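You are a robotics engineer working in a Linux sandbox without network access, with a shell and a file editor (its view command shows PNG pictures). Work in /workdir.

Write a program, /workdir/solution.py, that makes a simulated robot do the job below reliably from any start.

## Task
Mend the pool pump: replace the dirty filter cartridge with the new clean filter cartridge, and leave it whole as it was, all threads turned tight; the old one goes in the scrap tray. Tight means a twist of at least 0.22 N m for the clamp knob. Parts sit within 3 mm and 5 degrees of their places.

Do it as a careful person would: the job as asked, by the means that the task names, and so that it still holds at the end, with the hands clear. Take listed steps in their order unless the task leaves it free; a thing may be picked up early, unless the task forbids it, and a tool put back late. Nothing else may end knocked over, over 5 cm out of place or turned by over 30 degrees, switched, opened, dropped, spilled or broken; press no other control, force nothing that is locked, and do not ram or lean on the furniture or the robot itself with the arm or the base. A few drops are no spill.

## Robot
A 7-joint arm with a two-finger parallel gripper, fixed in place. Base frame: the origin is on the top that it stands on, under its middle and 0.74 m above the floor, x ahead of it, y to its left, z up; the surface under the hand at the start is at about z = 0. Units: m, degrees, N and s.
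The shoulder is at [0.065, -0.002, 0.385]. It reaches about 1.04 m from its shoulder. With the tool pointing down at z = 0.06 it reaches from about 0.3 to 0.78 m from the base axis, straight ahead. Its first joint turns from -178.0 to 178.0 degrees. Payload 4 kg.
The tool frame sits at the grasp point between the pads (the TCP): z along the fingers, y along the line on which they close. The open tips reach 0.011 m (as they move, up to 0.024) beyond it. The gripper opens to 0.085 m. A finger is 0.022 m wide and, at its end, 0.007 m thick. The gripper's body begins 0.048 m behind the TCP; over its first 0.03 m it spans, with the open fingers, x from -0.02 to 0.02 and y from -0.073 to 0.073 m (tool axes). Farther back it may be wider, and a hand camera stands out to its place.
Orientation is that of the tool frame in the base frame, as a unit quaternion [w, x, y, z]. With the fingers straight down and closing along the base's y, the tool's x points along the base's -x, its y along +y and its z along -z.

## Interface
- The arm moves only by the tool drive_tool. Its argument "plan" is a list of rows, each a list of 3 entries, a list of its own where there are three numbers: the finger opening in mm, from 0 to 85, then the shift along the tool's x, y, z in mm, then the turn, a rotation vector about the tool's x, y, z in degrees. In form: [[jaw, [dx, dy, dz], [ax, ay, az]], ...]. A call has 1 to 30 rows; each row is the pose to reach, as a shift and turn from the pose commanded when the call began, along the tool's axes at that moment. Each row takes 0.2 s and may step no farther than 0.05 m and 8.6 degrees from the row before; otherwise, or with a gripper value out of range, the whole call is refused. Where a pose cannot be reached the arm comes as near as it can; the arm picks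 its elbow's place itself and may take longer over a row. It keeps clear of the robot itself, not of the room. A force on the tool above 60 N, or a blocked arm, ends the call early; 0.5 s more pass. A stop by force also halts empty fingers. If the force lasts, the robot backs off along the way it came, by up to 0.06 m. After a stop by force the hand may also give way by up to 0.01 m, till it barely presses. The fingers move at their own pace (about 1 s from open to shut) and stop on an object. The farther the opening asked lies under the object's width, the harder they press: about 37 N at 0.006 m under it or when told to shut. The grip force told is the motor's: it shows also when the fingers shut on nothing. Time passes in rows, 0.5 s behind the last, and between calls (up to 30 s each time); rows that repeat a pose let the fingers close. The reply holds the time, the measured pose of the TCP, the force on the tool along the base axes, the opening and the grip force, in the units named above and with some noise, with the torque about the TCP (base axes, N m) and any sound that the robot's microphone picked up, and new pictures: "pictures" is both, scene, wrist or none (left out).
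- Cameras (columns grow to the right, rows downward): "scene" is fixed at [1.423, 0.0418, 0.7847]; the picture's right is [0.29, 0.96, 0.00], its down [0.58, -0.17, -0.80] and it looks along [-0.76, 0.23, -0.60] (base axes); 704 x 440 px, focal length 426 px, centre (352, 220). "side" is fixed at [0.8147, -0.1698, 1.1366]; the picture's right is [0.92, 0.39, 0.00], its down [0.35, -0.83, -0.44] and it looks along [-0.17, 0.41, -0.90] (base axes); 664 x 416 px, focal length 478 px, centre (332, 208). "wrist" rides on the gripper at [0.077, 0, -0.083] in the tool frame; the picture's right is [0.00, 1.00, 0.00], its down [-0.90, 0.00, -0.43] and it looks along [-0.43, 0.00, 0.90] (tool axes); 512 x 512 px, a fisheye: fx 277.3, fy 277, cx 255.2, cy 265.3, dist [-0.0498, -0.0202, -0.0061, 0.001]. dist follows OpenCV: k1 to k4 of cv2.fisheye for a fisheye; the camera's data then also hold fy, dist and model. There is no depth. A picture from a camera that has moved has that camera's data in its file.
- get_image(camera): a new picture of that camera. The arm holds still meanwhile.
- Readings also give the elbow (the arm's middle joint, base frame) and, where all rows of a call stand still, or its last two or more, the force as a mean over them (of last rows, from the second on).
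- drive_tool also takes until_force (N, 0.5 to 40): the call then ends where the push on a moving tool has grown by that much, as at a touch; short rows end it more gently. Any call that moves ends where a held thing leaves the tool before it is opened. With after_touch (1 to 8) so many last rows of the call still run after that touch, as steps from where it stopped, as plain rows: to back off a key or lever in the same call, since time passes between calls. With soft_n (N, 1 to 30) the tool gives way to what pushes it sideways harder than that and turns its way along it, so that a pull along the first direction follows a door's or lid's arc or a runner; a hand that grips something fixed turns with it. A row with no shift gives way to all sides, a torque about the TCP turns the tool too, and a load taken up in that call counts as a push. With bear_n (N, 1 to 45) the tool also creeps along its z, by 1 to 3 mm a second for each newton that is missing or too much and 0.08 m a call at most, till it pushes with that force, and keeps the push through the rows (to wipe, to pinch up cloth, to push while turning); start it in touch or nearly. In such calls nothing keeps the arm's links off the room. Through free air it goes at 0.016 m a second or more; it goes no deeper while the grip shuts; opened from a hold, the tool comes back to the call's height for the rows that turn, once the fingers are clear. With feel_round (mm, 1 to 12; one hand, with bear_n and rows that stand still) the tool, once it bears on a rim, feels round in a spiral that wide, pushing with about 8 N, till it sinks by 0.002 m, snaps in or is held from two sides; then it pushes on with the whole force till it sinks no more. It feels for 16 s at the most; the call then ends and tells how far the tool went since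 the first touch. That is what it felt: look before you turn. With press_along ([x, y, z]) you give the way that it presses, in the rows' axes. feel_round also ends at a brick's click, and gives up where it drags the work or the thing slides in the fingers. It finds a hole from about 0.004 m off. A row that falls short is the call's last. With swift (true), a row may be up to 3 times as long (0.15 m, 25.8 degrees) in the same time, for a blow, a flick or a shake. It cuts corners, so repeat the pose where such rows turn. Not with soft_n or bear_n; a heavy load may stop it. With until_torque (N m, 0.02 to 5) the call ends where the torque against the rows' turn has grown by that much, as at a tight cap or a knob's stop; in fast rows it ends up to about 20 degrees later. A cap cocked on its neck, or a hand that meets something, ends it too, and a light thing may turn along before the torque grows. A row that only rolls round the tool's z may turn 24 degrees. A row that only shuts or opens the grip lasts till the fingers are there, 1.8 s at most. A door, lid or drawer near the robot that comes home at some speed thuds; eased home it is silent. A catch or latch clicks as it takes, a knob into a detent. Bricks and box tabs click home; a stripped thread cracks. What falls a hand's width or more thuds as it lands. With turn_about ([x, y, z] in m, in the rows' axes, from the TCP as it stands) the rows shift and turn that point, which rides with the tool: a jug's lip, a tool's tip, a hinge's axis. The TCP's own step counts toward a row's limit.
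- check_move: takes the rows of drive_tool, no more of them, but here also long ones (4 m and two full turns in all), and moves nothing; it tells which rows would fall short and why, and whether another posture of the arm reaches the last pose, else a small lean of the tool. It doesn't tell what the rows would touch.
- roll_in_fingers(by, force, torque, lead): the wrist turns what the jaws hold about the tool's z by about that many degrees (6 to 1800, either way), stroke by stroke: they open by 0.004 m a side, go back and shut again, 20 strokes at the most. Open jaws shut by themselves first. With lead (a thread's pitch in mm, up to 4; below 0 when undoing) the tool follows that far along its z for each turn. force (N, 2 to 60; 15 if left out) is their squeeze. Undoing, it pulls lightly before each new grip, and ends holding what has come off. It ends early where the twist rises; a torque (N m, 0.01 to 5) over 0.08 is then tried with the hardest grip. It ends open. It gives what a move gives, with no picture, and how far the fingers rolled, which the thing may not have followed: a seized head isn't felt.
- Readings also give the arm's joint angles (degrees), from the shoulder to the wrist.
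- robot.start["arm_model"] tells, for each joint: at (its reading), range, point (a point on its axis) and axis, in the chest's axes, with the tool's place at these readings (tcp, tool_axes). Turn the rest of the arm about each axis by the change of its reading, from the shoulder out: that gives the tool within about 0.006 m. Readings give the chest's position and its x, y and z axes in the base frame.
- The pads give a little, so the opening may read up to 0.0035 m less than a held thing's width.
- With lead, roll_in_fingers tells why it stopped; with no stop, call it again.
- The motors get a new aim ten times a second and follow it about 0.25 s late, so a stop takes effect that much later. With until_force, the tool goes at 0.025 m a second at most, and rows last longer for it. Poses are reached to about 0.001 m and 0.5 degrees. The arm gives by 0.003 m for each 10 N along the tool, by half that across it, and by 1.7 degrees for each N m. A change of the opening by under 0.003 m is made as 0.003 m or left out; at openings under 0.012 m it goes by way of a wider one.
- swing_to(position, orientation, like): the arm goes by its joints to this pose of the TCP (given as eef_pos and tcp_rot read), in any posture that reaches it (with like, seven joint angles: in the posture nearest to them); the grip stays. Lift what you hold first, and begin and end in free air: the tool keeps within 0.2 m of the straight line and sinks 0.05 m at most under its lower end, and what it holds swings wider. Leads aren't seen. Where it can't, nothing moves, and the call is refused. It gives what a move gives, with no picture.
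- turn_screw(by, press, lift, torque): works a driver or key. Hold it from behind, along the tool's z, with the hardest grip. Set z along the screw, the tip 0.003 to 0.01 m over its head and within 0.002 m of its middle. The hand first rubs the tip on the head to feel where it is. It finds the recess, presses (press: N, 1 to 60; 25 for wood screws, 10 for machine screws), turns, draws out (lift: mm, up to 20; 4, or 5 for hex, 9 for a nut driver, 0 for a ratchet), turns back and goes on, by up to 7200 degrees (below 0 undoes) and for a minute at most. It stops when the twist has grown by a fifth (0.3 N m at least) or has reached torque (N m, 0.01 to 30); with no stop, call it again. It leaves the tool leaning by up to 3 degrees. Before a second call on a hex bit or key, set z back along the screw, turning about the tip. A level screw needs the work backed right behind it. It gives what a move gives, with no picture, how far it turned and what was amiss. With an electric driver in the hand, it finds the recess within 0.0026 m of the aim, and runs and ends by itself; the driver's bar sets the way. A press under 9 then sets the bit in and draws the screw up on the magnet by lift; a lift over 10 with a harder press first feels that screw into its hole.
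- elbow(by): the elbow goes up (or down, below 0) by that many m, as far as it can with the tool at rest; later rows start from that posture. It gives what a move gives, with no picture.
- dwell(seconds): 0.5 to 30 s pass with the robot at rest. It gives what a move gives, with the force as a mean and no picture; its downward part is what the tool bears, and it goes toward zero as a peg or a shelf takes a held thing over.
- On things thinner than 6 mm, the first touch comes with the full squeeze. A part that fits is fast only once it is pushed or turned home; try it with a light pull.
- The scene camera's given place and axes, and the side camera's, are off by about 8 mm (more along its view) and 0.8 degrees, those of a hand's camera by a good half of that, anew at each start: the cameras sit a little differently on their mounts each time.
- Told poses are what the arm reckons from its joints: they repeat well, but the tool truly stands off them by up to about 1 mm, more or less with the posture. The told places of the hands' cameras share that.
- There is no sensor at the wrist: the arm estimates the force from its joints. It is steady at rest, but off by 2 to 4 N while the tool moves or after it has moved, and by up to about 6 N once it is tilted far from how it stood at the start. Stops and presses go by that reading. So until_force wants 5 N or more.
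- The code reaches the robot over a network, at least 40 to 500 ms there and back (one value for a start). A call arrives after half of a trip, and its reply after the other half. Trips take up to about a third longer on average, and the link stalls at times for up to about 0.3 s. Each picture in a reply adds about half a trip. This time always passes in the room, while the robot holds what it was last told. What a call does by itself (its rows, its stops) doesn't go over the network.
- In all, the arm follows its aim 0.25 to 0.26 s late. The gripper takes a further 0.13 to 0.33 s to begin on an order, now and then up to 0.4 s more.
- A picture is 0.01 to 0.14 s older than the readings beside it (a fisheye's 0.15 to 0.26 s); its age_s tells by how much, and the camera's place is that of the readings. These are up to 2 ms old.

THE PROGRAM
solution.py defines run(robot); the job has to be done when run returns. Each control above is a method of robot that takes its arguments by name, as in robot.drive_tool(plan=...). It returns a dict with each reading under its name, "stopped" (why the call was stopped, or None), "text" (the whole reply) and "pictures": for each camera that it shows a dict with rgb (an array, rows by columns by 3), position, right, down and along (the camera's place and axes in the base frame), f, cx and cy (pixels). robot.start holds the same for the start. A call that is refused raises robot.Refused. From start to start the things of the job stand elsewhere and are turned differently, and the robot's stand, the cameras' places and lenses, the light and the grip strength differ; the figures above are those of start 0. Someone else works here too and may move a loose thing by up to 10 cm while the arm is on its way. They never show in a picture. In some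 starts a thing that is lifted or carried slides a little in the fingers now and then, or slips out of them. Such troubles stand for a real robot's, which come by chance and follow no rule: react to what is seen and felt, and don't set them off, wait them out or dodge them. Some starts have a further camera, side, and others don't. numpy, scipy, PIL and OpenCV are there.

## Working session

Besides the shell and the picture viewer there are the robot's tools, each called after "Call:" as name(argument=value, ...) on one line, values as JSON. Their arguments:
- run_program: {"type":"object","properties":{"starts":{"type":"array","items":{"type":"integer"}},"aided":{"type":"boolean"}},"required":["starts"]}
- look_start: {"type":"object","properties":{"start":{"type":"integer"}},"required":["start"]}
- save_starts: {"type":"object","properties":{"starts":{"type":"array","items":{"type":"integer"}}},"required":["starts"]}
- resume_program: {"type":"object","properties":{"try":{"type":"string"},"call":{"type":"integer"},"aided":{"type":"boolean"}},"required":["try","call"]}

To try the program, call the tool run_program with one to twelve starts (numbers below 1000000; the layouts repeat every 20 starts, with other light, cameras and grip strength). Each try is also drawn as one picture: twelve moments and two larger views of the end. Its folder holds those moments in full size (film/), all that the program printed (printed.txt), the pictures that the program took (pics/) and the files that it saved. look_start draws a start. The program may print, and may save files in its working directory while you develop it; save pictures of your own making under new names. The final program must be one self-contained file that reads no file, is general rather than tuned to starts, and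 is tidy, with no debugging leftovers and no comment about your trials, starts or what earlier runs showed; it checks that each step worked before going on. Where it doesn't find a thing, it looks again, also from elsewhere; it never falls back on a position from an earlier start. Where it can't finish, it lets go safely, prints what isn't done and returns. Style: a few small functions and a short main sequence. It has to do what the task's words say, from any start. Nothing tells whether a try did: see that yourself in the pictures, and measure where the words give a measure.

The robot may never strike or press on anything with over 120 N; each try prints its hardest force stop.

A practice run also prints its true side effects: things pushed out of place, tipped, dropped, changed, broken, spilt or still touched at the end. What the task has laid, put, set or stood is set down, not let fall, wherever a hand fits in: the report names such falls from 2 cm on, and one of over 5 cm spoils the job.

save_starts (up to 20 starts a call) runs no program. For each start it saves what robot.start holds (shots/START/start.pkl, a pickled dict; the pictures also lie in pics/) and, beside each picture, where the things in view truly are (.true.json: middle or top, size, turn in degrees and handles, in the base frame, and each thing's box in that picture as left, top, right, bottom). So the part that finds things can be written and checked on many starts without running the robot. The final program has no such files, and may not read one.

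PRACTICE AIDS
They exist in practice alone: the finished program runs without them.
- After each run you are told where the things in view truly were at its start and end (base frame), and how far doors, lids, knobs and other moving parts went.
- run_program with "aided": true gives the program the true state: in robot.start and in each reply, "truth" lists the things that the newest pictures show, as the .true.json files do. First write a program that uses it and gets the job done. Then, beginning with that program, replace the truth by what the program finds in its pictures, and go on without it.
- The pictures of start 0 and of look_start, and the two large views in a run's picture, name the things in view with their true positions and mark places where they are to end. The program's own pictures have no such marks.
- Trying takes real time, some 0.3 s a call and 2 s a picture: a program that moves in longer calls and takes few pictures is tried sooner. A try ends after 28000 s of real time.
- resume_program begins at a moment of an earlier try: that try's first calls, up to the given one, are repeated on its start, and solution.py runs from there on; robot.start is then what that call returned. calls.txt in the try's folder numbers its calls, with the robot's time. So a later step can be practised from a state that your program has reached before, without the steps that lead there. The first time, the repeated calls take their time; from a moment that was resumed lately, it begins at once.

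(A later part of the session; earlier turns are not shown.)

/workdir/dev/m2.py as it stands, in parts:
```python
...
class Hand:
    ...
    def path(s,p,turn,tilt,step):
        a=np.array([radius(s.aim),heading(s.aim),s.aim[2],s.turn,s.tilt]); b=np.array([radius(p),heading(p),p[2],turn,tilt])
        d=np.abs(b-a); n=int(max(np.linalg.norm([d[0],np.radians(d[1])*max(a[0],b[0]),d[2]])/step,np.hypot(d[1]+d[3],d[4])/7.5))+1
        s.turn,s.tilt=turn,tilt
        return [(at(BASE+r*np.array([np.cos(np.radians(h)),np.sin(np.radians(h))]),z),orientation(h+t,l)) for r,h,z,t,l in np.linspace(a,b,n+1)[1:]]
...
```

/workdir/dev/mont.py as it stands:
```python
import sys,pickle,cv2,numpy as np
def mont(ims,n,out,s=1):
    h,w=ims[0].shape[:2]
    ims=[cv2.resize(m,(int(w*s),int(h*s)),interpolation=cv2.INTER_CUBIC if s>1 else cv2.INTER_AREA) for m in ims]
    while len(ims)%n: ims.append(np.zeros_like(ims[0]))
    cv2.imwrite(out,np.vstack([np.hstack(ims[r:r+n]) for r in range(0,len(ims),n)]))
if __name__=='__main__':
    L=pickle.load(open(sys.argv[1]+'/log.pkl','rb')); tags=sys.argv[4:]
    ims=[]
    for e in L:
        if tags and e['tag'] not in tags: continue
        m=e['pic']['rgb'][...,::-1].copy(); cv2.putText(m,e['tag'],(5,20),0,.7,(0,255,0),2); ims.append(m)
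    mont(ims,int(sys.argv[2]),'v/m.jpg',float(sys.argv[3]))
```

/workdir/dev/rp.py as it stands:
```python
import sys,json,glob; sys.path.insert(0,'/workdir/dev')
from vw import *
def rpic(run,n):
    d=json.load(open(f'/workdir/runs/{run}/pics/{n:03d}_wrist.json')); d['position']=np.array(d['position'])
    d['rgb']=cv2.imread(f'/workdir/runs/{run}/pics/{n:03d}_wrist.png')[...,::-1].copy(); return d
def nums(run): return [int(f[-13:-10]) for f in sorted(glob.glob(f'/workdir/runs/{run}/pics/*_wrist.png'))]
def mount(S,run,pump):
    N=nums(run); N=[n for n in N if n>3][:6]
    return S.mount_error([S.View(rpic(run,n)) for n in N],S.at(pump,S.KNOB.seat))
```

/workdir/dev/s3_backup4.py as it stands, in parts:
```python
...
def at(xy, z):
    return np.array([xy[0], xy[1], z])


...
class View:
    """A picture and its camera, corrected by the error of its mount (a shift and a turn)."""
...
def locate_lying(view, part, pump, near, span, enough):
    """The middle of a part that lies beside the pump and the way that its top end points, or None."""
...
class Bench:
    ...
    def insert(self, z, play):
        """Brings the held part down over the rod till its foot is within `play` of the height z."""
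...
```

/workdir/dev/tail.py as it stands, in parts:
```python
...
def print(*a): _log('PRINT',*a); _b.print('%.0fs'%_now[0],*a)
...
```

Call:
run_program(starts=[74,75,76,77,78,79,80,81,82,83,84,85], aided=false)

```text
start 74: the program ran to its end; ended at 493 s after 292 calls; force stops 0; side effects: none; picture: runs/043_start74/film.png
truly, at the start (base frame, m): clean filter cartridge middle [0.749, -0.328, 0.048], turned 101.0 degrees; filter dome middle [0.513, -0.124, 0.103], turned -45.0 degrees; clamp knob middle [0.513, -0.124, 0.172], turned -45.0 degrees; dirty filter cartridge middle [0.513, -0.124, 0.078], turned -45.0 degrees; scrap dish top [0.329, 0.06, 0.004], turned -45.0 degrees; scrap tray middle [0.329, 0.06, 0.018], turned -45.0 degrees
truly, at the end (base frame, m): clean filter cartridge middle [0.512, -0.124, 0.078], turned 111.0 degrees; filter dome middle [0.511, -0.124, 0.103], turned -44.0 degrees; clamp knob middle [0.512, -0.124, 0.172], turned -127.0 degrees; dirty filter cartridge middle [0.331, 0.057, 0.052], turned -17.0 degrees; scrap dish top [0.329, 0.06, 0.004], turned -45.0 degrees; pool pump middle [0.55, -0.162, 0.086], turned -45.0 degrees
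The knob withstands 0.72 N m.
The clean cartridge is in, the knob is tight and the dirty cartridge is in the tray.

start 75: the program ran to its end; ended at 498 s after 299 calls; force stops 0; side effects: none; picture: runs/043_start75/film.png
truly, at the start (base frame, m): clean filter cartridge middle [0.306, 0.262, 0.048], turned -174.0 degrees; filter dome middle [0.275, 0.5, 0.103], turned -90.0 degrees; clamp knob middle [0.275, 0.5, 0.172], turned -90.0 degrees; dirty filter cartridge middle [0.275, 0.5, 0.078], turned -90.0 degrees; scrap dish top [0.275, 0.76, 0.004], turned -90.0 degrees
truly, at the end (base frame, m): clean filter cartridge middle [0.276, 0.5, 0.078], turned 112.0 degrees; filter dome middle [0.276, 0.5, 0.103], turned -91.0 degrees; clamp knob middle [0.276, 0.5, 0.172], turned 165.0 degrees; dirty filter cartridge middle [0.267, 0.762, 0.052], turned -82.0 degrees; scrap dish top [0.275, 0.76, 0.004], turned -90.0 degrees; pool pump middle [0.276, 0.447, 0.086], turned -91.0 degrees
The knob withstands 0.63 N m.
The clean cartridge is in, the knob is tight and the dirty cartridge is in the tray.

start 76: the program ran to its end; ended at 660 s after 337 calls; force stops 0; side effects: none; picture: runs/043_start76/film.png
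truly, at the start (base frame, m): clean filter cartridge middle [0.342, 0.247, 0.048], turned 103.0 degrees; filter dome middle [0.275, 0.5, 0.103], turned -90.0 degrees; clamp knob middle [0.275, 0.5, 0.172], turned -90.0 degrees; dirty filter cartridge middle [0.275, 0.5, 0.078], turned -90.0 degrees; scrap dish top [0.275, 0.76, 0.004], turned -90.0 degrees; leaflet middle [0.536, 0.21, 0.133], turned -79.0 degrees
truly, at the end (base frame, m): clean filter cartridge middle [0.274, 0.5, 0.078], turned -7.0 degrees; filter dome middle [0.275, 0.5, 0.103], turned -91.0 degrees; clamp knob middle [0.275, 0.5, 0.172], turned 177.0 degrees; dirty filter cartridge middle [0.271, 0.758, 0.052], turned -83.0 degrees; scrap dish top [0.275, 0.76, 0.004], turned -90.0 degrees; pool pump middle [0.275, 0.447, 0.086], turned -90.0 degrees
Setback: the views of the knob do not agree.
Setback: the views of the knob do not agree.
The knob withstands 0.52 N m.
The clean cartridge is in, the knob is tight and the dirty cartridge is in the tray.

start 77: the program ran to its end; ended at 652 s after 329 calls; force stops 0; side effects: none; picture: runs/043_start77/film.png
truly, at the start (base frame, m): clean filter cartridge middle [0.775, 0.236, 0.048], turned 70.0 degrees; filter dome middle [0.4, 0.275, 0.103], turned 0.0 degrees; clamp knob middle [0.4, 0.275, 0.172], turned 0.0 degrees; dirty filter cartridge middle [0.4, 0.275, 0.078], turned 0.0 degrees; scrap dish top [0.14, 0.275, 0.004], turned 0.0 degrees
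truly, at the end (base frame, m): clean filter cartridge middle [0.4, 0.275, 0.078], turned 84.0 degrees; filter dome middle [0.401, 0.275, 0.103], turned -74.0 degrees; clamp knob middle [0.4, 0.275, 0.172], turned -85.0 degrees; dirty filter cartridge middle [0.145, 0.272, 0.052], turned 33.0 degrees; scrap dish top [0.14, 0.275, 0.004], turned 0.0 degrees; pool pump middle [0.454, 0.275, 0.086], turned 0.0 degrees
Setback: the clean cartridge is not seen where it was.
Setback: the filter dome slipped out of the fingers.
The knob withstands 0.56 N m.
The clean cartridge is in, the knob is tight and the dirty cartridge is in the tray.

start 78: the program ran to its end; ended at 548 s after 314 calls; force stops 0; side effects: none; picture: runs/043_start78/film.png
truly, at the start (base frame, m): clean filter cartridge middle [0.534, -0.461, 0.048], turned 149.0 degrees; filter dome middle [0.548, -0.159, 0.103], turned -45.0 degrees; clamp knob middle [0.548, -0.159, 0.172], turned -45.0 degrees; dirty filter cartridge middle [0.548, -0.159, 0.078], turned -45.0 degrees; scrap dish top [0.364, 0.025, 0.004], turned -45.0 degrees; pool pump middle [0.586, -0.197, 0.086], turned -45.0 degrees
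truly, at the end (base frame, m): clean filter cartridge middle [0.547, -0.159, 0.078], turned 41.0 degrees; filter dome middle [0.547, -0.16, 0.103], turned -37.0 degrees; clamp knob middle [0.548, -0.159, 0.172], turned -134.0 degrees; dirty filter cartridge middle [0.364, 0.02, 0.052], turned -23.0 degrees; scrap dish top [0.364, 0.025, 0.004], turned -45.0 degrees; pool pump middle [0.586, -0.197, 0.086], turned -45.0 degrees; scrap tray middle [0.364, 0.025, 0.018], turned -45.0 degrees
Setback: the filter dome slipped out of the fingers.
The knob withstands 0.62 N m.
The clean cartridge is in, the knob is tight and the dirty cartridge is in the tray.

start 79: the program ran to its end; ended at 508 s after 312 calls; force stops 0; side effects: none; picture: runs/043_start79/film.png
truly, at the start (base frame, m): clean filter cartridge middle [0.762, -0.331, 0.048], turned -70.0 degrees; filter dome middle [0.477, -0.088, 0.103], turned -45.0 degrees; clamp knob middle [0.477, -0.088, 0.172], turned -45.0 degrees; dirty filter cartridge middle [0.477, -0.088, 0.078], turned -45.0 degrees; scrap dish top [0.293, 0.096, 0.004], turned -45.0 degrees; pool pump middle [0.515, -0.126, 0.086], turned -45.0 degrees
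truly, at the end (base frame, m): clean filter cartridge middle [0.478, -0.088, 0.078], turned -57.0 degrees; filter dome middle [0.477, -0.088, 0.103], turned -90.0 degrees; clamp knob middle [0.477, -0.088, 0.172], turned -134.0 degrees; dirty filter cartridge middle [0.292, 0.083, 0.052], turned -13.0 degrees; scrap dish top [0.293, 0.096, 0.004], turned -45.0 degrees; pool pump middle [0.515, -0.126, 0.086], turned -45.0 degrees
The knob withstands 0.55 N m.
The clean cartridge is in, the knob is tight and the dirty cartridge is in the tray.

start 80: the program ran to its end; ended at 1366 s after 955 calls; force stops 0; side effects: none; picture: runs/043_start80/film.png
truly, at the start (base frame, m): clean filter cartridge middle [0.834, 0.21, 0.048], turned -107.0 degrees; filter dome middle [0.5, 0.275, 0.103], turned 0.0 degrees; clamp knob middle [0.5, 0.275, 0.172], turned 0.0 degrees; dirty filter cartridge middle [0.5, 0.275, 0.078], turned 0.0 degrees; scrap dish top [0.24, 0.275, 0.004], turned 0.0 degrees
truly, at the end (base frame, m): clean filter cartridge middle [0.5, 0.274, 0.078], turned -96.0 degrees; filter dome middle [0.386, 0.238, 0.054], turned 35.0 degrees; clamp knob middle [0.5, 0.1, 0.012], turned -80.0 degrees; dirty filter cartridge middle [0.243, 0.268, 0.052], turned 23.0 degrees; scrap dish top [0.239, 0.275, 0.004], turned 0.0 degrees; pool pump middle [0.554, 0.275, 0.086], turned 0.0 degrees; scrap tray middle [0.239, 0.275, 0.018], turned 0.0 degrees
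Setback: the filter dome slipped out of the fingers.
Setback: the filter dome was not upright.
Setback: the filter dome was not upright.
Setback: the filter dome was not upright.
Setback: the filter dome was not upright.
Setback: the filter dome was not upright.
Setback: the fingers met something on the way to the filter dome.
Setback: the fingers met something on the way to the filter dome.
Not done: put the dome back; set the knob on its thread; turn the knob tight.

start 81: the program ran to its end; ended at 493 s after 300 calls; force stops 0; side effects: none; picture: runs/043_start81/film.png
truly, at the start (base frame, m): clean filter cartridge middle [0.749, -0.273, 0.048], turned 111.0 degrees; filter dome middle [0.513, -0.124, 0.103], turned -45.0 degrees; clamp knob middle [0.513, -0.124, 0.172], turned -45.0 degrees; dirty filter cartridge middle [0.513, -0.124, 0.078], turned -45.0 degrees; scrap dish top [0.329, 0.06, 0.004], turned -45.0 degrees
truly, at the end (base frame, m): clean filter cartridge middle [0.513, -0.124, 0.078], turned 117.0 degrees; filter dome middle [0.513, -0.124, 0.103], turned -89.0 degrees; clamp knob middle [0.513, -0.123, 0.172], turned -145.0 degrees; dirty filter cartridge middle [0.336, 0.059, 0.052], turned -17.0 degrees; scrap dish top [0.329, 0.06, 0.004], turned -45.0 degrees; pool pump middle [0.551, -0.161, 0.086], turned -45.0 degrees
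The knob withstands 0.70 N m.
The clean cartridge is in, the knob is tight and the dirty cartridge is in the tray.

start 82: the program ran to its end; ended at 610 s after 300 calls; force stops 0; side effects: none; picture: runs/043_start82/film.png
truly, at the start (base frame, m): clean filter cartridge middle [0.51, -0.364, 0.048], turned 171.0 degrees; filter dome middle [0.477, -0.088, 0.103], turned -45.0 degrees; clamp knob middle [0.477, -0.088, 0.172], turned -45.0 degrees; dirty filter cartridge middle [0.477, -0.088, 0.078], turned -45.0 degrees; scrap dish top [0.293, 0.096, 0.004], turned -45.0 degrees; scrap tray middle [0.293, 0.096, 0.018], turned -45.0 degrees; pool pump middle [0.515, -0.126, 0.086], turned -45.0 degrees
truly, at the end (base frame, m): clean filter cartridge middle [0.477, -0.088, 0.078], turned 63.0 degrees; filter dome middle [0.477, -0.089, 0.103], turned -44.0 degrees; clamp knob middle [0.477, -0.088, 0.172], turned -140.0 degrees; dirty filter cartridge middle [0.298, 0.093, 0.052], turned -12.0 degrees; scrap dish top [0.293, 0.096, 0.004], turned -45.0 degrees; pool pump middle [0.515, -0.126, 0.086], turned -45.0 degrees
The knob withstands 0.63 N m.
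The clean cartridge is in, the knob is tight and the dirty cartridge is in the tray.

start 83: the program ran to its end; ended at 750 s after 403 calls; force stops 0; side effects: none; picture: runs/043_start83/film.png
truly, at the start (base frame, m): clean filter cartridge middle [0.535, 0.614, 0.048], turned -133.0 degrees; filter dome middle [0.265, 0.513, 0.103], turned 45.0 degrees; clamp knob middle [0.265, 0.513, 0.172], turned 45.0 degrees; dirty filter cartridge middle [0.265, 0.513, 0.078], turned 45.0 degrees; scrap dish top [0.081, 0.329, 0.004], turned 45.0 degrees
truly, at the end (base frame, m): clean filter cartridge middle [0.265, 0.514, 0.078], turned -83.0 degrees; filter dome middle [0.265, 0.513, 0.103], turned 46.0 degrees; clamp knob middle [0.265, 0.513, 0.172], turned -46.0 degrees; dirty filter cartridge middle [0.084, 0.324, 0.052], turned 62.0 degrees; scrap dish top [0.081, 0.329, 0.004], turned 45.0 degrees; pool pump middle [0.303, 0.551, 0.086], turned 45.0 degrees; scrap tray middle [0.081, 0.329, 0.018], turned 45.0 degrees
Setback: the filter dome slipped out of the fingers.
Setback: the clean cartridge slipped out of the fingers.
Setback: the clean cartridge was not upright.
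The knob withstands 0.68 N m.
The clean cartridge is in, the knob is tight and the dirty cartridge is in the tray.

start 84: the program ran to its end; ended at 498 s after 300 calls; force stops 0; side effects: none; picture: runs/043_start84/film.png
truly, at the start (base frame, m): clean filter cartridge middle [0.441, -0.235, 0.048], turned 170.0 degrees; filter dome middle [0.513, -0.124, 0.103], turned -45.0 degrees; clamp knob middle [0.513, -0.124, 0.172], turned -45.0 degrees; dirty filter cartridge middle [0.513, -0.124, 0.078], turned -45.0 degrees; scrap dish top [0.329, 0.06, 0.004], turned -45.0 degrees; scrap tray middle [0.329, 0.06, 0.018], turned -45.0 degrees; pool pump middle [0.551, -0.161, 0.086], turned -45.0 degrees
truly, at the end (base frame, m): clean filter cartridge middle [0.514, -0.122, 0.078], turned -125.0 degrees; filter dome middle [0.513, -0.123, 0.103], turned -39.0 degrees; clamp knob middle [0.513, -0.123, 0.172], turned -144.0 degrees; dirty filter cartridge middle [0.334, 0.057, 0.052], turned -18.0 degrees; scrap dish top [0.329, 0.06, 0.004], turned -45.0 degrees; pool pump middle [0.551, -0.161, 0.086], turned -45.0 degrees
The knob withstands 0.71 N m.
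The clean cartridge is in, the knob is tight and the dirty cartridge is in the tray.

start 85: the program ran to its end; ended at 595 s after 300 calls; force stops 0; side effects: none; picture: runs/043_start85/film.png
truly, at the start (base frame, m): clean filter cartridge middle [0.731, -0.328, 0.048], turned 61.0 degrees; filter dome middle [0.513, -0.124, 0.103], turned -45.0 degrees; clamp knob middle [0.513, -0.124, 0.172], turned -45.0 degrees; dirty filter cartridge middle [0.513, -0.124, 0.078], turned -45.0 degrees; scrap dish top [0.329, 0.06, 0.004], turned -45.0 degrees; pool pump middle [0.551, -0.161, 0.086], turned -45.0 degrees
truly, at the end (base frame, m): clean filter cartridge middle [0.514, -0.123, 0.078], turned 71.0 degrees; filter dome middle [0.514, -0.122, 0.103], turned -86.0 degrees; clamp knob middle [0.513, -0.122, 0.172], turned -129.0 degrees; dirty filter cartridge middle [0.334, 0.059, 0.052], turned -18.0 degrees; scrap dish top [0.329, 0.06, 0.004], turned -45.0 degrees; pool pump middle [0.55, -0.16, 0.086], turned -45.0 degrees
Setback: the filter dome slipped out of the fingers.
The knob withstands 0.55 N m.
The clean cartridge is in, the knob is tight and the dirty cartridge is in the tray.
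```

View /workdir/runs/043_start80/film.png

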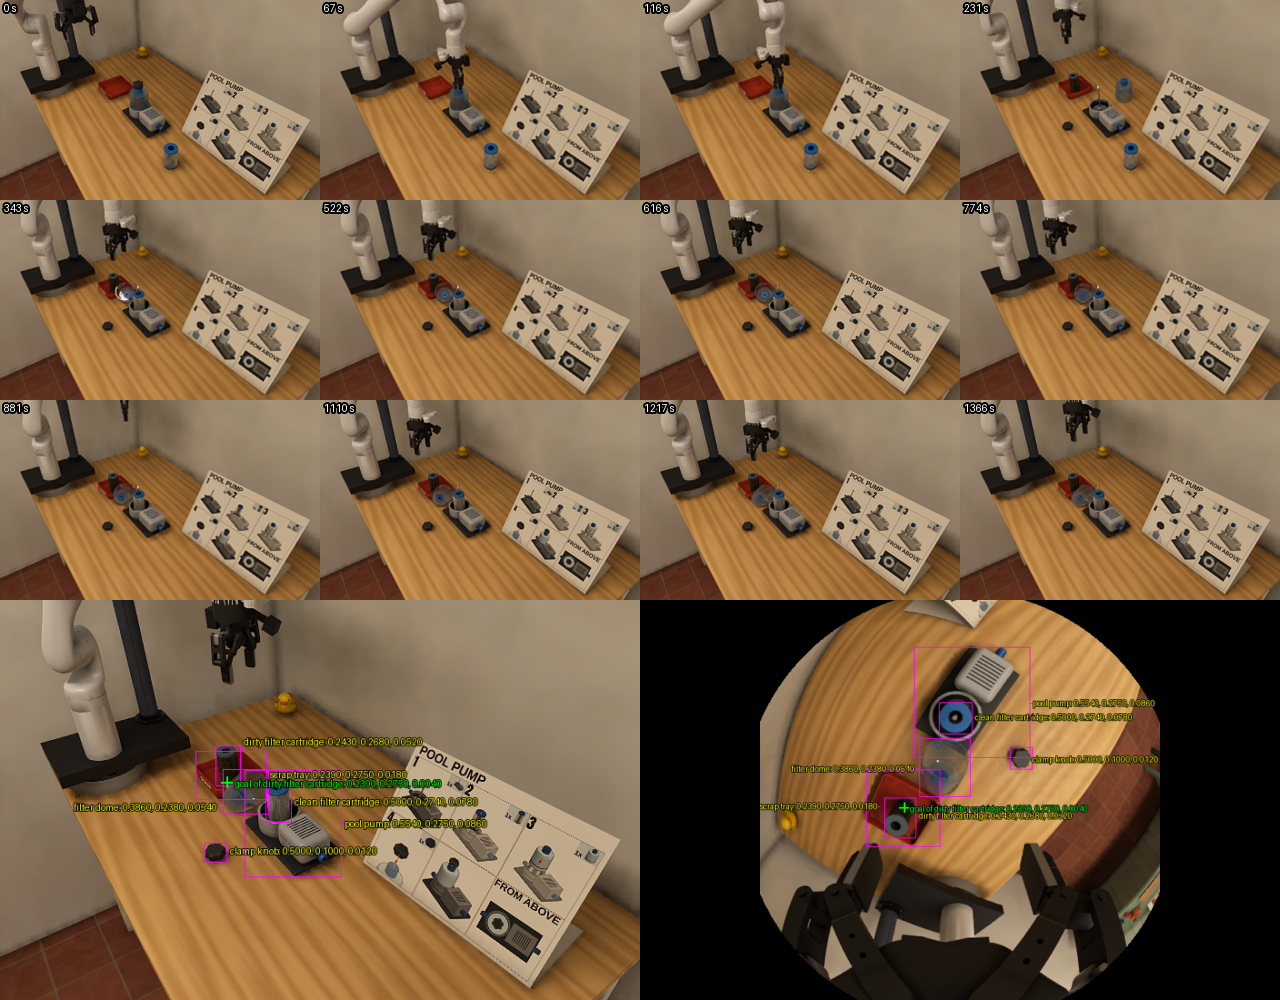

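View /workdir/runs/043_start83/film.png

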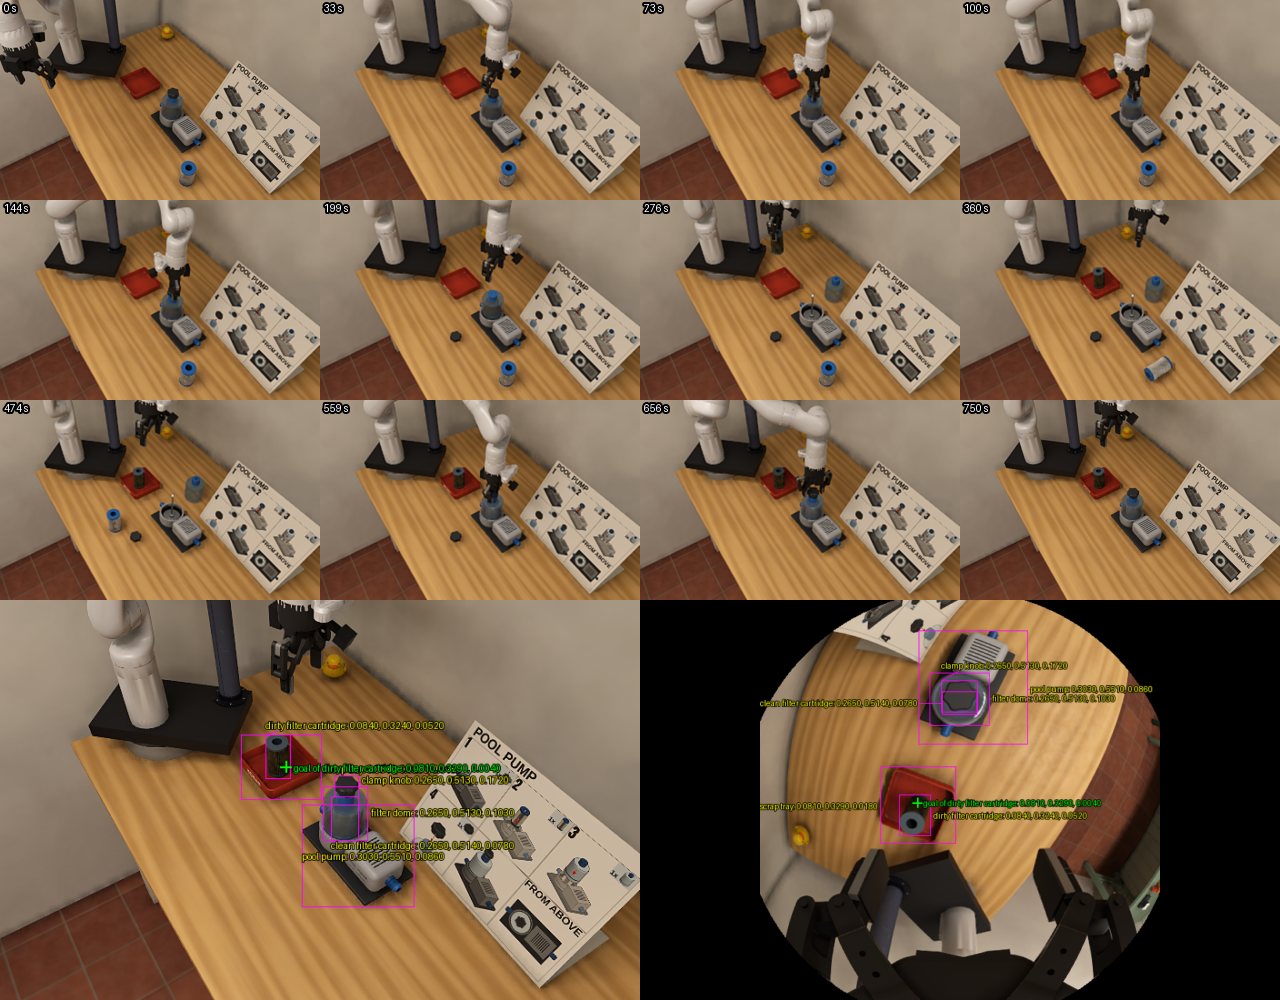

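```bash
cd /workdir; cat runs/043_start80/printed.txt; ls runs/043_start80 runs/043_start80/pics | head -30; ls runs/043_start80/pics/*png | wc -l; cat dev/vw.py; grep -n "swing_to" runs/043_start80/calls.txt
```

```text
Setback: the filter dome slipped out of the fingers.
Setback: the filter dome was not upright.
Setback: the filter dome was not upright.
Setback: the filter dome was not upright.
Setback: the filter dome was not upright.
Setback: the filter dome was not upright.
Setback: the fingers met something on the way to the filter dome.
Setback: the fingers met something on the way to the filter dome.
Not done: put the dome back; set the knob on its thread; turn the knob tight.
runs/043_start80:
calls.txt
film
film.png
pics
printed.txt
solution.py

runs/043_start80/pics:
000_scene.json
000_scene.png
000_side.json
000_side.png
000_wrist.json
000_wrist.png
001_wrist.json
001_wrist.png
002_scene.json
002_scene.png
006_wrist.json
006_wrist.png
009_wrist.json
009_wrist.png
013_wrist.json
013_wrist.png
017_wrist.json
017_wrist.png
021_wrist.json
021_wrist.png
025_wrist.json
287
import pickle,cv2,numpy as np,importlib.util,sys
sys.path.insert(0,'/workdir/dev')
from mont import mont
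def load(run):
    V=pickle.load(open(f'/workdir/runs/{run}/views.pkl','rb'))
    return V
def pic(v):
    p=dict(v['pic']); p['rgb']=cv2.imdecode(p['rgb'],1); return p
def view(S,v): return S.View(pic(v),v['mount'])
194:194 317.0 s swing_to
315:315 489.0 s swing_to
430:430 652.5 s swing_to
554:554 830.0 s swing_to
669:669 983.6 s swing_to
787:787 1148.0 s swing_to
870:870 1255.6 s swing_to
953:953 1364.0 s swing_to
955:955 1365.6 s swing_to
```

```bash
cd /workdir && cat dev/mont.py; sed -n 180,316p runs/043_start80/calls.txt | awk '{printf "%s:%s:%s  ",$1,$2,$4} END{print ""}'; python - <<'E'
import sys; sys.path.insert(0,'dev')
from rp import *
for n in nums('043_start80'):
    if 175<n<440: print(n,rpic('043_start80',n)['position'].round(3),end='; ')
E
```

```text
import sys,pickle,cv2,numpy as np
def mont(ims,n,out,s=1):
    h,w=ims[0].shape[:2]
    ims=[cv2.resize(m,(int(w*s),int(h*s)),interpolation=cv2.INTER_CUBIC if s>1 else cv2.INTER_AREA) for m in ims]
    while len(ims)%n: ims.append(np.zeros_like(ims[0]))
    cv2.imwrite(out,np.vstack([np.hstack(ims[r:r+n]) for r in range(0,len(ims),n)]))
if __name__=='__main__':
    L=pickle.load(open(sys.argv[1]+'/log.pkl','rb')); tags=sys.argv[4:]
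    ims=[]
    for e in L:
        if tags and e['tag'] not in tags: continue
        m=e['pic']['rgb'][...,::-1].copy(); cv2.putText(m,e['tag'],(5,20),0,.7,(0,255,0),2); ims.append(m)
    mont(ims,int(sys.argv[2]),'v/m.jpg',float(sys.argv[3]))
180:295.9:drive_tool  181:297.0:dwell  182:297.1:get_image  183:300.4:drive_tool  184:301.5:dwell  185:301.6:get_image  186:303.4:drive_tool  187:304.5:dwell  188:304.6:get_image  189:306.1:drive_tool  190:308.0:drive_tool  191:310.0:drive_tool  192:310.8:drive_tool  193:314.5:drive_tool  194:317.0:swing_to  195:319.6:drive_tool  196:320.6:dwell  197:320.7:get_image  198:323.3:drive_tool  199:324.4:dwell  200:324.5:get_image  201:325.0:get_image  202:325.9:drive_tool  203:327.0:dwell  204:327.1:get_image  205:330.0:drive_tool  206:331.1:dwell  207:331.1:get_image  208:333.4:drive_tool  209:334.5:dwell  210:334.6:get_image  211:336.6:drive_tool  212:337.7:dwell  213:337.7:get_image  214:339.4:drive_tool  215:340.4:dwell  216:340.5:get_image  217:342.5:drive_tool  218:343.6:dwell  219:343.7:get_image  220:346.1:drive_tool  221:347.2:dwell  222:347.3:get_image  223:349.2:drive_tool  224:350.3:dwell  225:350.4:get_image  226:352.3:drive_tool  227:353.4:dwell  228:353.5:get_image  229:356.5:drive_tool  230:357.6:dwell  231:357.7:get_image  232:360.8:drive_tool  233:361.8:dwell  234:361.9:get_image  235:364.5:drive_tool  236:365.7:dwell  237:365.8:get_image  238:368.3:drive_tool  239:369.4:dwell  240:369.5:get_image  241:371.8:drive_tool  242:372.9:dwell  243:373.0:get_image  244:375.6:drive_tool  245:376.7:dwell  246:376.8:get_image  247:378.9:drive_tool  248:380.0:dwell  249:380.1:get_image  250:382.1:drive_tool  251:383.2:dwell  252:383.3:get_image  253:385.8:drive_tool  254:386.9:dwell  255:387.0:get_image  256:389.1:drive_tool  257:390.1:dwell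  258:390.2:get_image  259:390.6:get_image  260:393.0:drive_tool  261:394.1:dwell  262:394.2:get_image  263:397.2:drive_tool  264:398.3:dwell  265:398.3:get_image  266:400.4:drive_tool  267:401.5:dwell  268:401.6:get_image  269:405.9:drive_tool  270:407.0:dwell  271:407.1:get_image  272:410.4:drive_tool  273:411.5:dwell  274:411.6:get_image  275:416.0:drive_tool  276:417.1:dwell  277:417.1:get_image  278:421.1:drive_tool  279:422.1:dwell  280:422.2:get_image  281:425.8:drive_tool  282:426.9:dwell  283:427.0:get_image  284:430.5:drive_tool  285:431.6:dwell  286:431.7:get_image  287:435.0:drive_tool  288:436.1:dwell  289:436.2:get_image  290:439.0:drive_tool  291:440.1:dwell  292:440.2:get_image  293:441.9:get_image  294:445.1:drive_tool  295:446.1:dwell  296:446.2:get_image  297:451.6:drive_tool  298:452.7:dwell  299:452.8:get_image  300:455.7:drive_tool  301:456.8:dwell  302:456.8:get_image  303:459.4:drive_tool  304:460.5:dwell  305:460.6:get_image  306:464.1:drive_tool  307:467.9:drive_tool  308:468.9:drive_tool  309:474.5:drive_tool  310:477.6:drive_tool  311:480.2:drive_tool  312:481.8:drive_tool  313:484.1:drive_tool  314:488.1:drive_tool  315:489.0:swing_to  316:490.8:drive_tool  
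178 [0.495 0.271 0.395]; 184 [0.87  0.22  0.262]; 187 [0.87  0.219 0.202]; 190 [0.87  0.219 0.203]; 198 [0.532 0.294 0.233]; 204 [0.496 0.271 0.395]; 207 [0.457 0.444 0.395]; 210 [0.496 0.27  0.395]; 215 [0.518 0.397 0.257]; 219 [0.518 0.397 0.197]; 222 [0.518 0.397 0.197]; 232 [0.457 0.444 0.395]; 235 [0.495 0.272 0.395]; 239 [0.471 0.294 0.395]; 242 [0.718 0.247 0.396]; 245 [0.447 0.248 0.395]; 248 [0.479 0.261 0.483]; 251 [0.372 0.275 0.394]; 255 [0.492 0.271 0.395]; 258 [0.65  0.367 0.484]; 261 [0.491 0.267 0.395]; 264 [0.404 0.295 0.395]; 267 [0.553 0.016 0.483]; 271 [0.492 0.278 0.395]; 274 [0.387 0.231 0.395]; 277 [0.291 0.436 0.483]; 280 [0.503 0.262 0.396]; 283 [0.337 0.31  0.395]; 287 [0.352 0.182 0.483]; 290 [0.5   0.27  0.395]; 293 [0.356 0.262 0.395]; 296 [0.496 0.27  0.396]; 300 [0.382 0.326 0.395]; 303 [0.479 0.261 0.483]; 306 [0.385 0.276 0.395]; 309 [0.649 0.366 0.484]; 313 [0.384 0.262 0.395]; 316 [0.553 0.016 0.484]; 319 [0.467 0.339 0.395]; 322 [0.293 0.435 0.482]; 325 [0.385 0.25  0.394]; 329 [0.351 0.182 0.483]; 332 [0.397 0.258 0.395]; 336 [0.138 0.328 0.394]; 339 [0.478 0.262 0.484]; 342 [0.38  0.27  0.395]; 345 [0.374 0.267 0.395]; 359 [0.457 0.444 0.394]; 363 [0.496 0.27  0.395]; 367 [0.44  0.239 0.395]; 370 [0.472 0.294 0.395]; 373 [0.719 0.248 0.395]; 376 [0.48  0.262 0.483]; 379 [0.373 0.263 0.395]; 382 [0.492 0.271 0.394]; 385 [0.65  0.368 0.482]; 389 [0.491 0.264 0.395]; 392 [0.405 0.287 0.394]; 395 [0.554 0.016 0.484]; 398 [0.492 0.279 0.394]; 401 [0.384 0.22  0.395]; 404 [0.293 0.437 0.483]; 407 [0.503 0.264 0.395]; 410 [0.336 0.302 0.395]; 414 [0.352 0.183 0.483]; 417 [0.492 0.274 0.394]; 420 [0.352 0.251 0.394]; 423 [0.496 0.27  0.395]; 427 [0.362 0.282 0.395]; 430 [0.479 0.261 0.482]; 433 [0.385 0.273 0.395]; 436 [0.65  0.367 0.482]; 439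 [0.384 0.253 0.396]; 
```

```bash
cd /workdir && python - <<'E'
import sys; sys.path.insert(0,'dev')
from rp import *
ims=[]
N=nums('043_start80')
for n in (232,251,306,345,379,433,N[-3],N[-1]):
    m=rpic('043_start80',n)['rgb'][...,::-1].copy()[20:340,96:416]; m=cv2.resize(m,(480,480),interpolation=cv2.INTER_CUBIC); cv2.putText(m,str(n),(5,20),0,.7,(0,255,0),2); ims.append(m)
mont(ims,4,'v/m.jpg',1)
E
ls runs/043_start80/film
```

```text
00_0s.png
01_67s.png
02_116s.png
03_231s.png
04_343s.png
05_522s.png
06_616s.png
07_774s.png
08_881s.png
09_1110s.png
10_1217s.png
11_1366s.png
```

View /workdir/v/m.jpg

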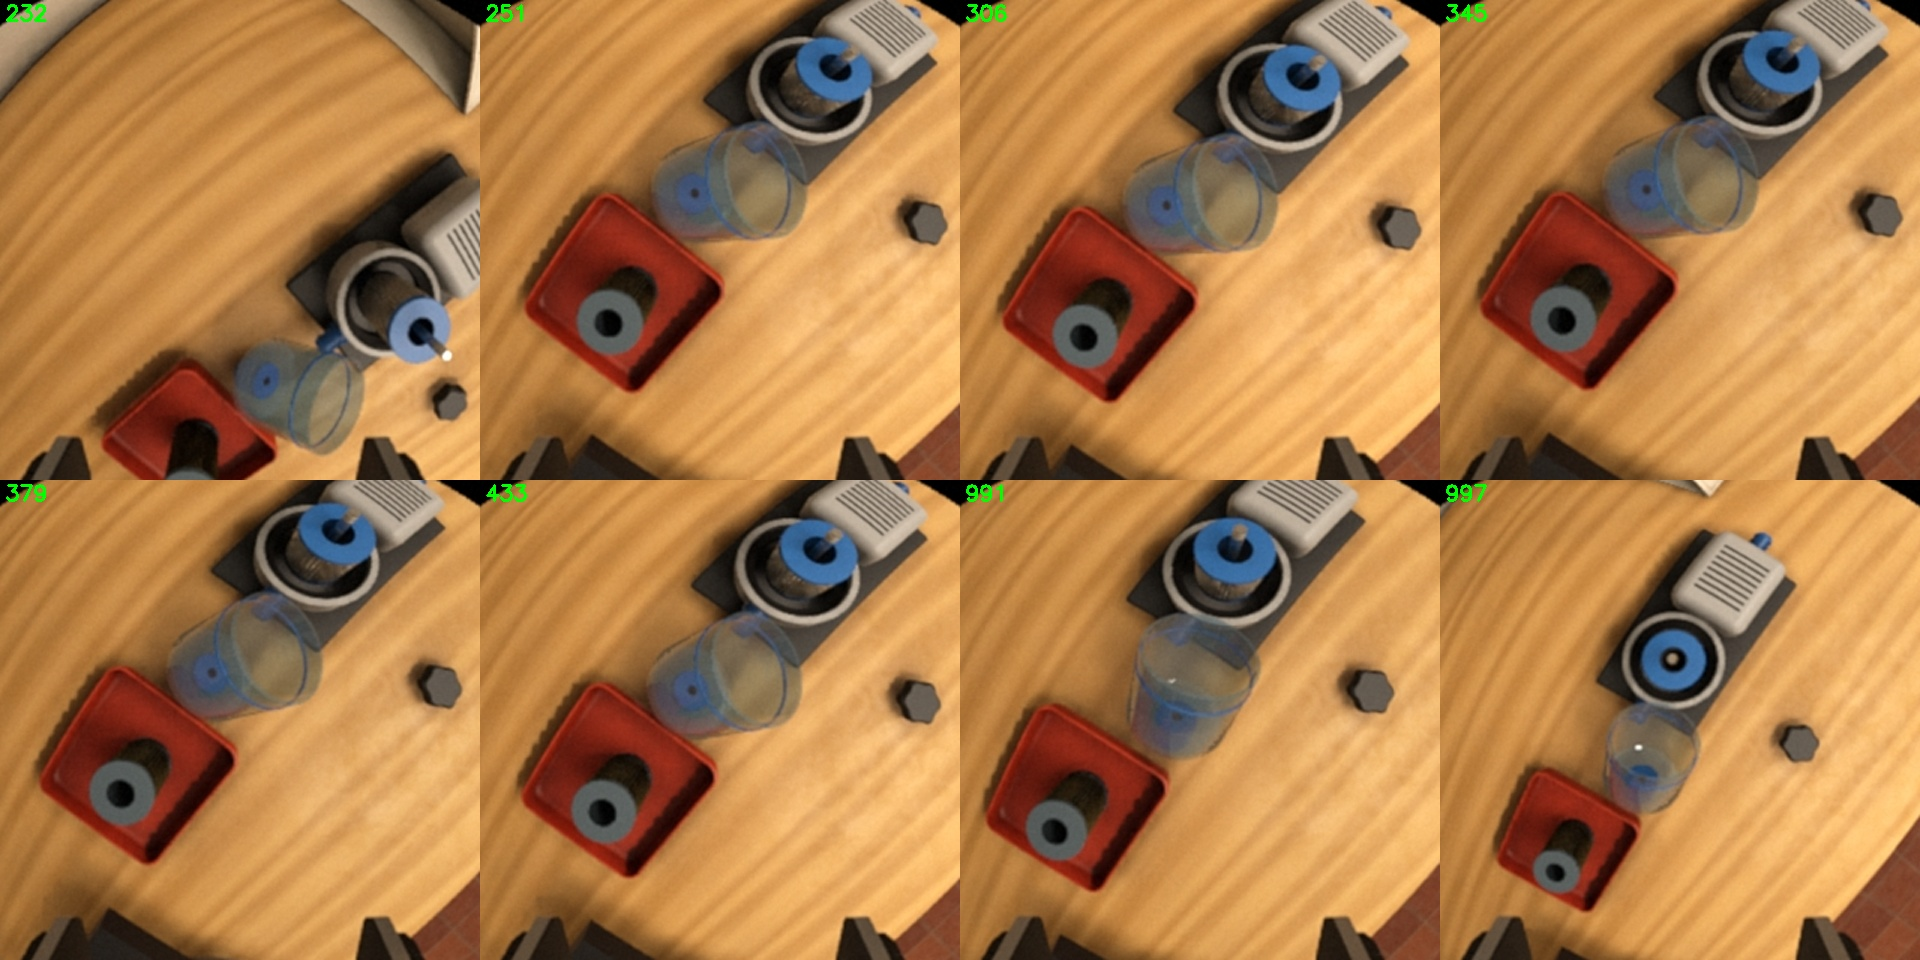

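```bash
cd /workdir && cat dev/h8.py; echo -----; cat dev/h9.py; echo ----; grep -l "tip_dome" runs/*/trace.txt; grep -h -B3 -A3 "^ *[0-9.]* tip_dome" runs/*/trace.txt | cut -c1-200 | head -60; ls runs | tail -60 | tr '\n' ' '
```

```text
def _truth(b,name):
    for _ in range(2):
        T=[t for t in b.robot.get_image(camera='scene')['truth']+b.robot.get_image(camera='wrist')['truth'] if t['name']==name]
        if T: return {k:T[0].get(k) for k in('centre','tilt')}
for _n in('bare_strip','stand_up','tip_dome','find_lying'): _wrap(Bench,_n)
_wrap(globals(),'locate_lying'); _wrap(globals(),'lean_for')
_go=Hand.go
def _g(s,goal,*a,**k):
    try: return _go(s,goal,*a,**k)
    finally:
        if abs(s.tilt)+abs(s.cant)>2: _log('  go',_f(goal),'turn %.0f tilt %.0f cant %.0f'%(s.turn,s.tilt,s.cant),'err',_f(s.place-goal),s.J,'w %.1f'%(s.width*1e3))
Hand.go=_g
_r0=Hand.read
def _r1(s,o): s.J=o['joint angles']; return _r0(s,o)
Hand.read=_r1
TRIES=5
_S=[([-1.3,5.1,1.6,-8.5,-7.3,7.9],[511.6,-123.1,0]),([1.7,5.9,-11.3,-4,-.1,3.9],[275.7,499.8,0]),([-.4,1.5,-5.6,-.8,-10.8,.2],[499.5,274.4,0]),([-.2,-.6,2,4.8,-.6,-3.4],[400.4,274.9,0]),([-2.9,4.1,-.5,4.6,7.6,0],[511.4,-123.8,0])]
def _run(robot):
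    b=Bench(robot); m,p=_S[_WHICH]; b.hand.mount=np.array(m)/1e3; b.pump=np.array(p)/1e3; b.middle=heading(b.pump); b.free_hand()
    print(succeeds(lambda b:fit_part(b,DOME),b),_truth(b,'filter dome')); b.free_hand()
-----

_N={DOME:'filter dome',CLEAN:'clean filter cartridge',DIRTY:'dirty filter cartridge'}
def _truth(b,name):
    for _ in range(2):
        T=[t for t in b.robot.get_image(camera='scene')['truth']+b.robot.get_image(camera='wrist')['truth'] if t['name']==name]
        if T: return {k:T[0].get(k) for k in('centre','tilt')}
for _n in('bare_strip','stand_up','tip_dome','find_lying'): _wrap(Bench,_n)
_wrap(globals(),'locate_lying'); _wrap(globals(),'lean_for')
_go=Hand.go
def _g(s,goal,*a,**k):
    try: return _go(s,goal,*a,**k)
    finally:
        if abs(s.tilt)+abs(s.cant)>2: _log('  go',_f(goal),'turn %.0f tilt %.0f cant %.0f'%(s.turn,s.tilt,s.cant),'err',_f(s.place-goal),s.J,'w %.1f'%(s.width*1e3))
Hand.go=_g
_r0=Hand.read
def _r1(s,o): s.J=o['joint angles']; return _r0(s,o)
Hand.read=_r1
_low=Bench.lower; _todo={}; _rng=[None]; _left=[0]
def _lo(b,goal,*a,**k):
    h=b.hand; part=h.held; rng=_rng[0]
    if _todo.get(part,0)>0 and (apart(h.place,b.pump)>.1 or part is DIRTY):
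        _todo[part]-=1; _left[0]=6
        if part is DIRTY and apart(h.place,b.pump)<.1: h.travel(at(b.pump+(goal-b.pump)*rng.uniform(.5,1),TRAVEL))
        else: h.to_height(rng.uniform(.2,.312))
        z=h.place[2]; p=h.place; h.open(); b.robot.dwell(seconds=3); h.unwind(b.middle); t=_truth(b,_N[part])
        if t and t['centre'][2]<-.1: _left[0]=0
        raise Setback('TEST drop %s from %s '%(part.name,_f(p))+str(t))
    return _low(b,goal,*a,**k)
Bench.lower=_lo
def succeeds(step,bench):
    global TRIES
    TRIES=1; _left[0]=6; _log('==== STEP',step.__name__)
    while _left[0]>0:
        _left[0]-=1
        if _suc(step,bench): return True
    return False
_run0=_run
def _run(robot):
    _rng[0]=np.random.default_rng(int(robot.start['pictures']['wrist']['rgb'].sum()))
    _todo.update({DOME:3,CLEAN:2,DIRTY:1}); _run0(robot)
----
runs/034_start61/trace.txt
runs/036_start12/trace.txt
1192.3 open  0.04  -> None w 40.0 Mz 0.10
1192.3 clear_turn  [ 166.5 -289.3  130. ] [-60207.5 119792.5]  -> 119.8 
1192.3 lean_for [ 166.5 -289.3  130. ] 50 -24 15  -> (0,0) 
1218.5 tip_dome  [ 195.4 -254.8   45. ] 230  -> None 
1218.5 PRINT Setback: the filter dome was not upright.
1220.1 open   -> None w 85.3 Mz -0.07
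1230.4    fit v34 filter dome (0, 1) [ 510.5 -122.    45. ] 0.28
--
1167.3 open  0.04  -> None w 40.1 Mz -0.13
1167.3 clear_turn  [671.1 191.5 130. ] [-97396.7  82603.3]  -> -97.4 
1167.3 lean_for [671.1 191.5 130. ] -80 -24 15  -> (0,0) 
1190.6 tip_dome  [663.2 235.8  45. ] 280  -> None 
1190.6 PRINT Setback: the filter dome was not upright.
1192.3 open   -> None w 84.7 Mz -0.08
1203.2    fit v169 filter dome (0, 1) [508.6 178.7   0. ] 0.18
027_start13 027_start2 027_start3 027_start61 027_start9 028_start0 028_start13 028_start2 028_start3 028_start61 028_start9 029_start1 029_start11 029_start17 029_start4 029_start6 029_start8 030_start8 031_start17 032_start17 033_start17 034_start61 035_start6 036_start0 036_start10 036_start12 036_start14 036_start18 036_start2 036_start5 036_start7 037_start18 038_start12 039_start10 040_start0 041_start62 041_start63 041_start64 041_start65 041_start66 041_start67 041_start68 041_start69 041_start70 041_start71 041_start72 041_start73 042_start63 043_start74 043_start75 043_start76 043_start77 043_start78 043_start79 043_start80 043_start81 043_start82 043_start83 043_start84 043_start85 
```

```bash
cd /workdir && python - <<'E'
import sys; sys.path.insert(0,'dev')
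from rp import *
import s3 as S
run='043_start80'
m,k=mount(S,run,(.5,.275)); print(m*1e3,k)
pump=S.at(k,0)
N=nums(run)
for n in (251,306,313,325,342,345,379,433,N[-3]):
    v=S.View(rpic(run,n),m)
    near=S.at(v.eye,0)
    r=[S.locate_lying(v,p,pump,near,.06,e) for p,e in((S.MOUTH_UP,.45),(S.DOME,.35))]
    print(n,v.eye.round(3),[x and (x[0].round(3),x[1]) for x in r])
E
```

```text
[ 5.15661613  0.20932291 -4.83919256  6.29153784 -4.64779948 -4.60160556] [0.49967249 0.27393697 0.16      ]
251 [0.377 0.272 0.399] [(array([0.379, 0.271, 0.045]), np.int64(160)), None]
306 [0.389 0.273 0.399] [(array([0.378, 0.27 , 0.045]), np.int64(160)), None]
313 [0.389 0.259 0.399] [(array([0.379, 0.27 , 0.045]), np.int64(162)), None]
325 [0.39  0.247 0.399] [(array([0.379, 0.271, 0.045]), np.int64(164)), None]
342 [0.384 0.268 0.4  ] [(array([0.378, 0.271, 0.045]), np.int64(160)), None]
345 [0.379 0.264 0.399] [(array([0.378, 0.271, 0.045]), np.int64(160)), None]
379 [0.377 0.26  0.399] [(array([0.376, 0.263, 0.045]), np.int64(168)), None]
433 [0.39  0.271 0.399] [(array([0.376, 0.262, 0.045]), np.int64(166)), None]
991 [0.417 0.243 0.399] [(array([0.386, 0.24 , 0.045]), np.int64(206)), (array([0.412, 0.245, 0.045]), np.int64(194))]
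```

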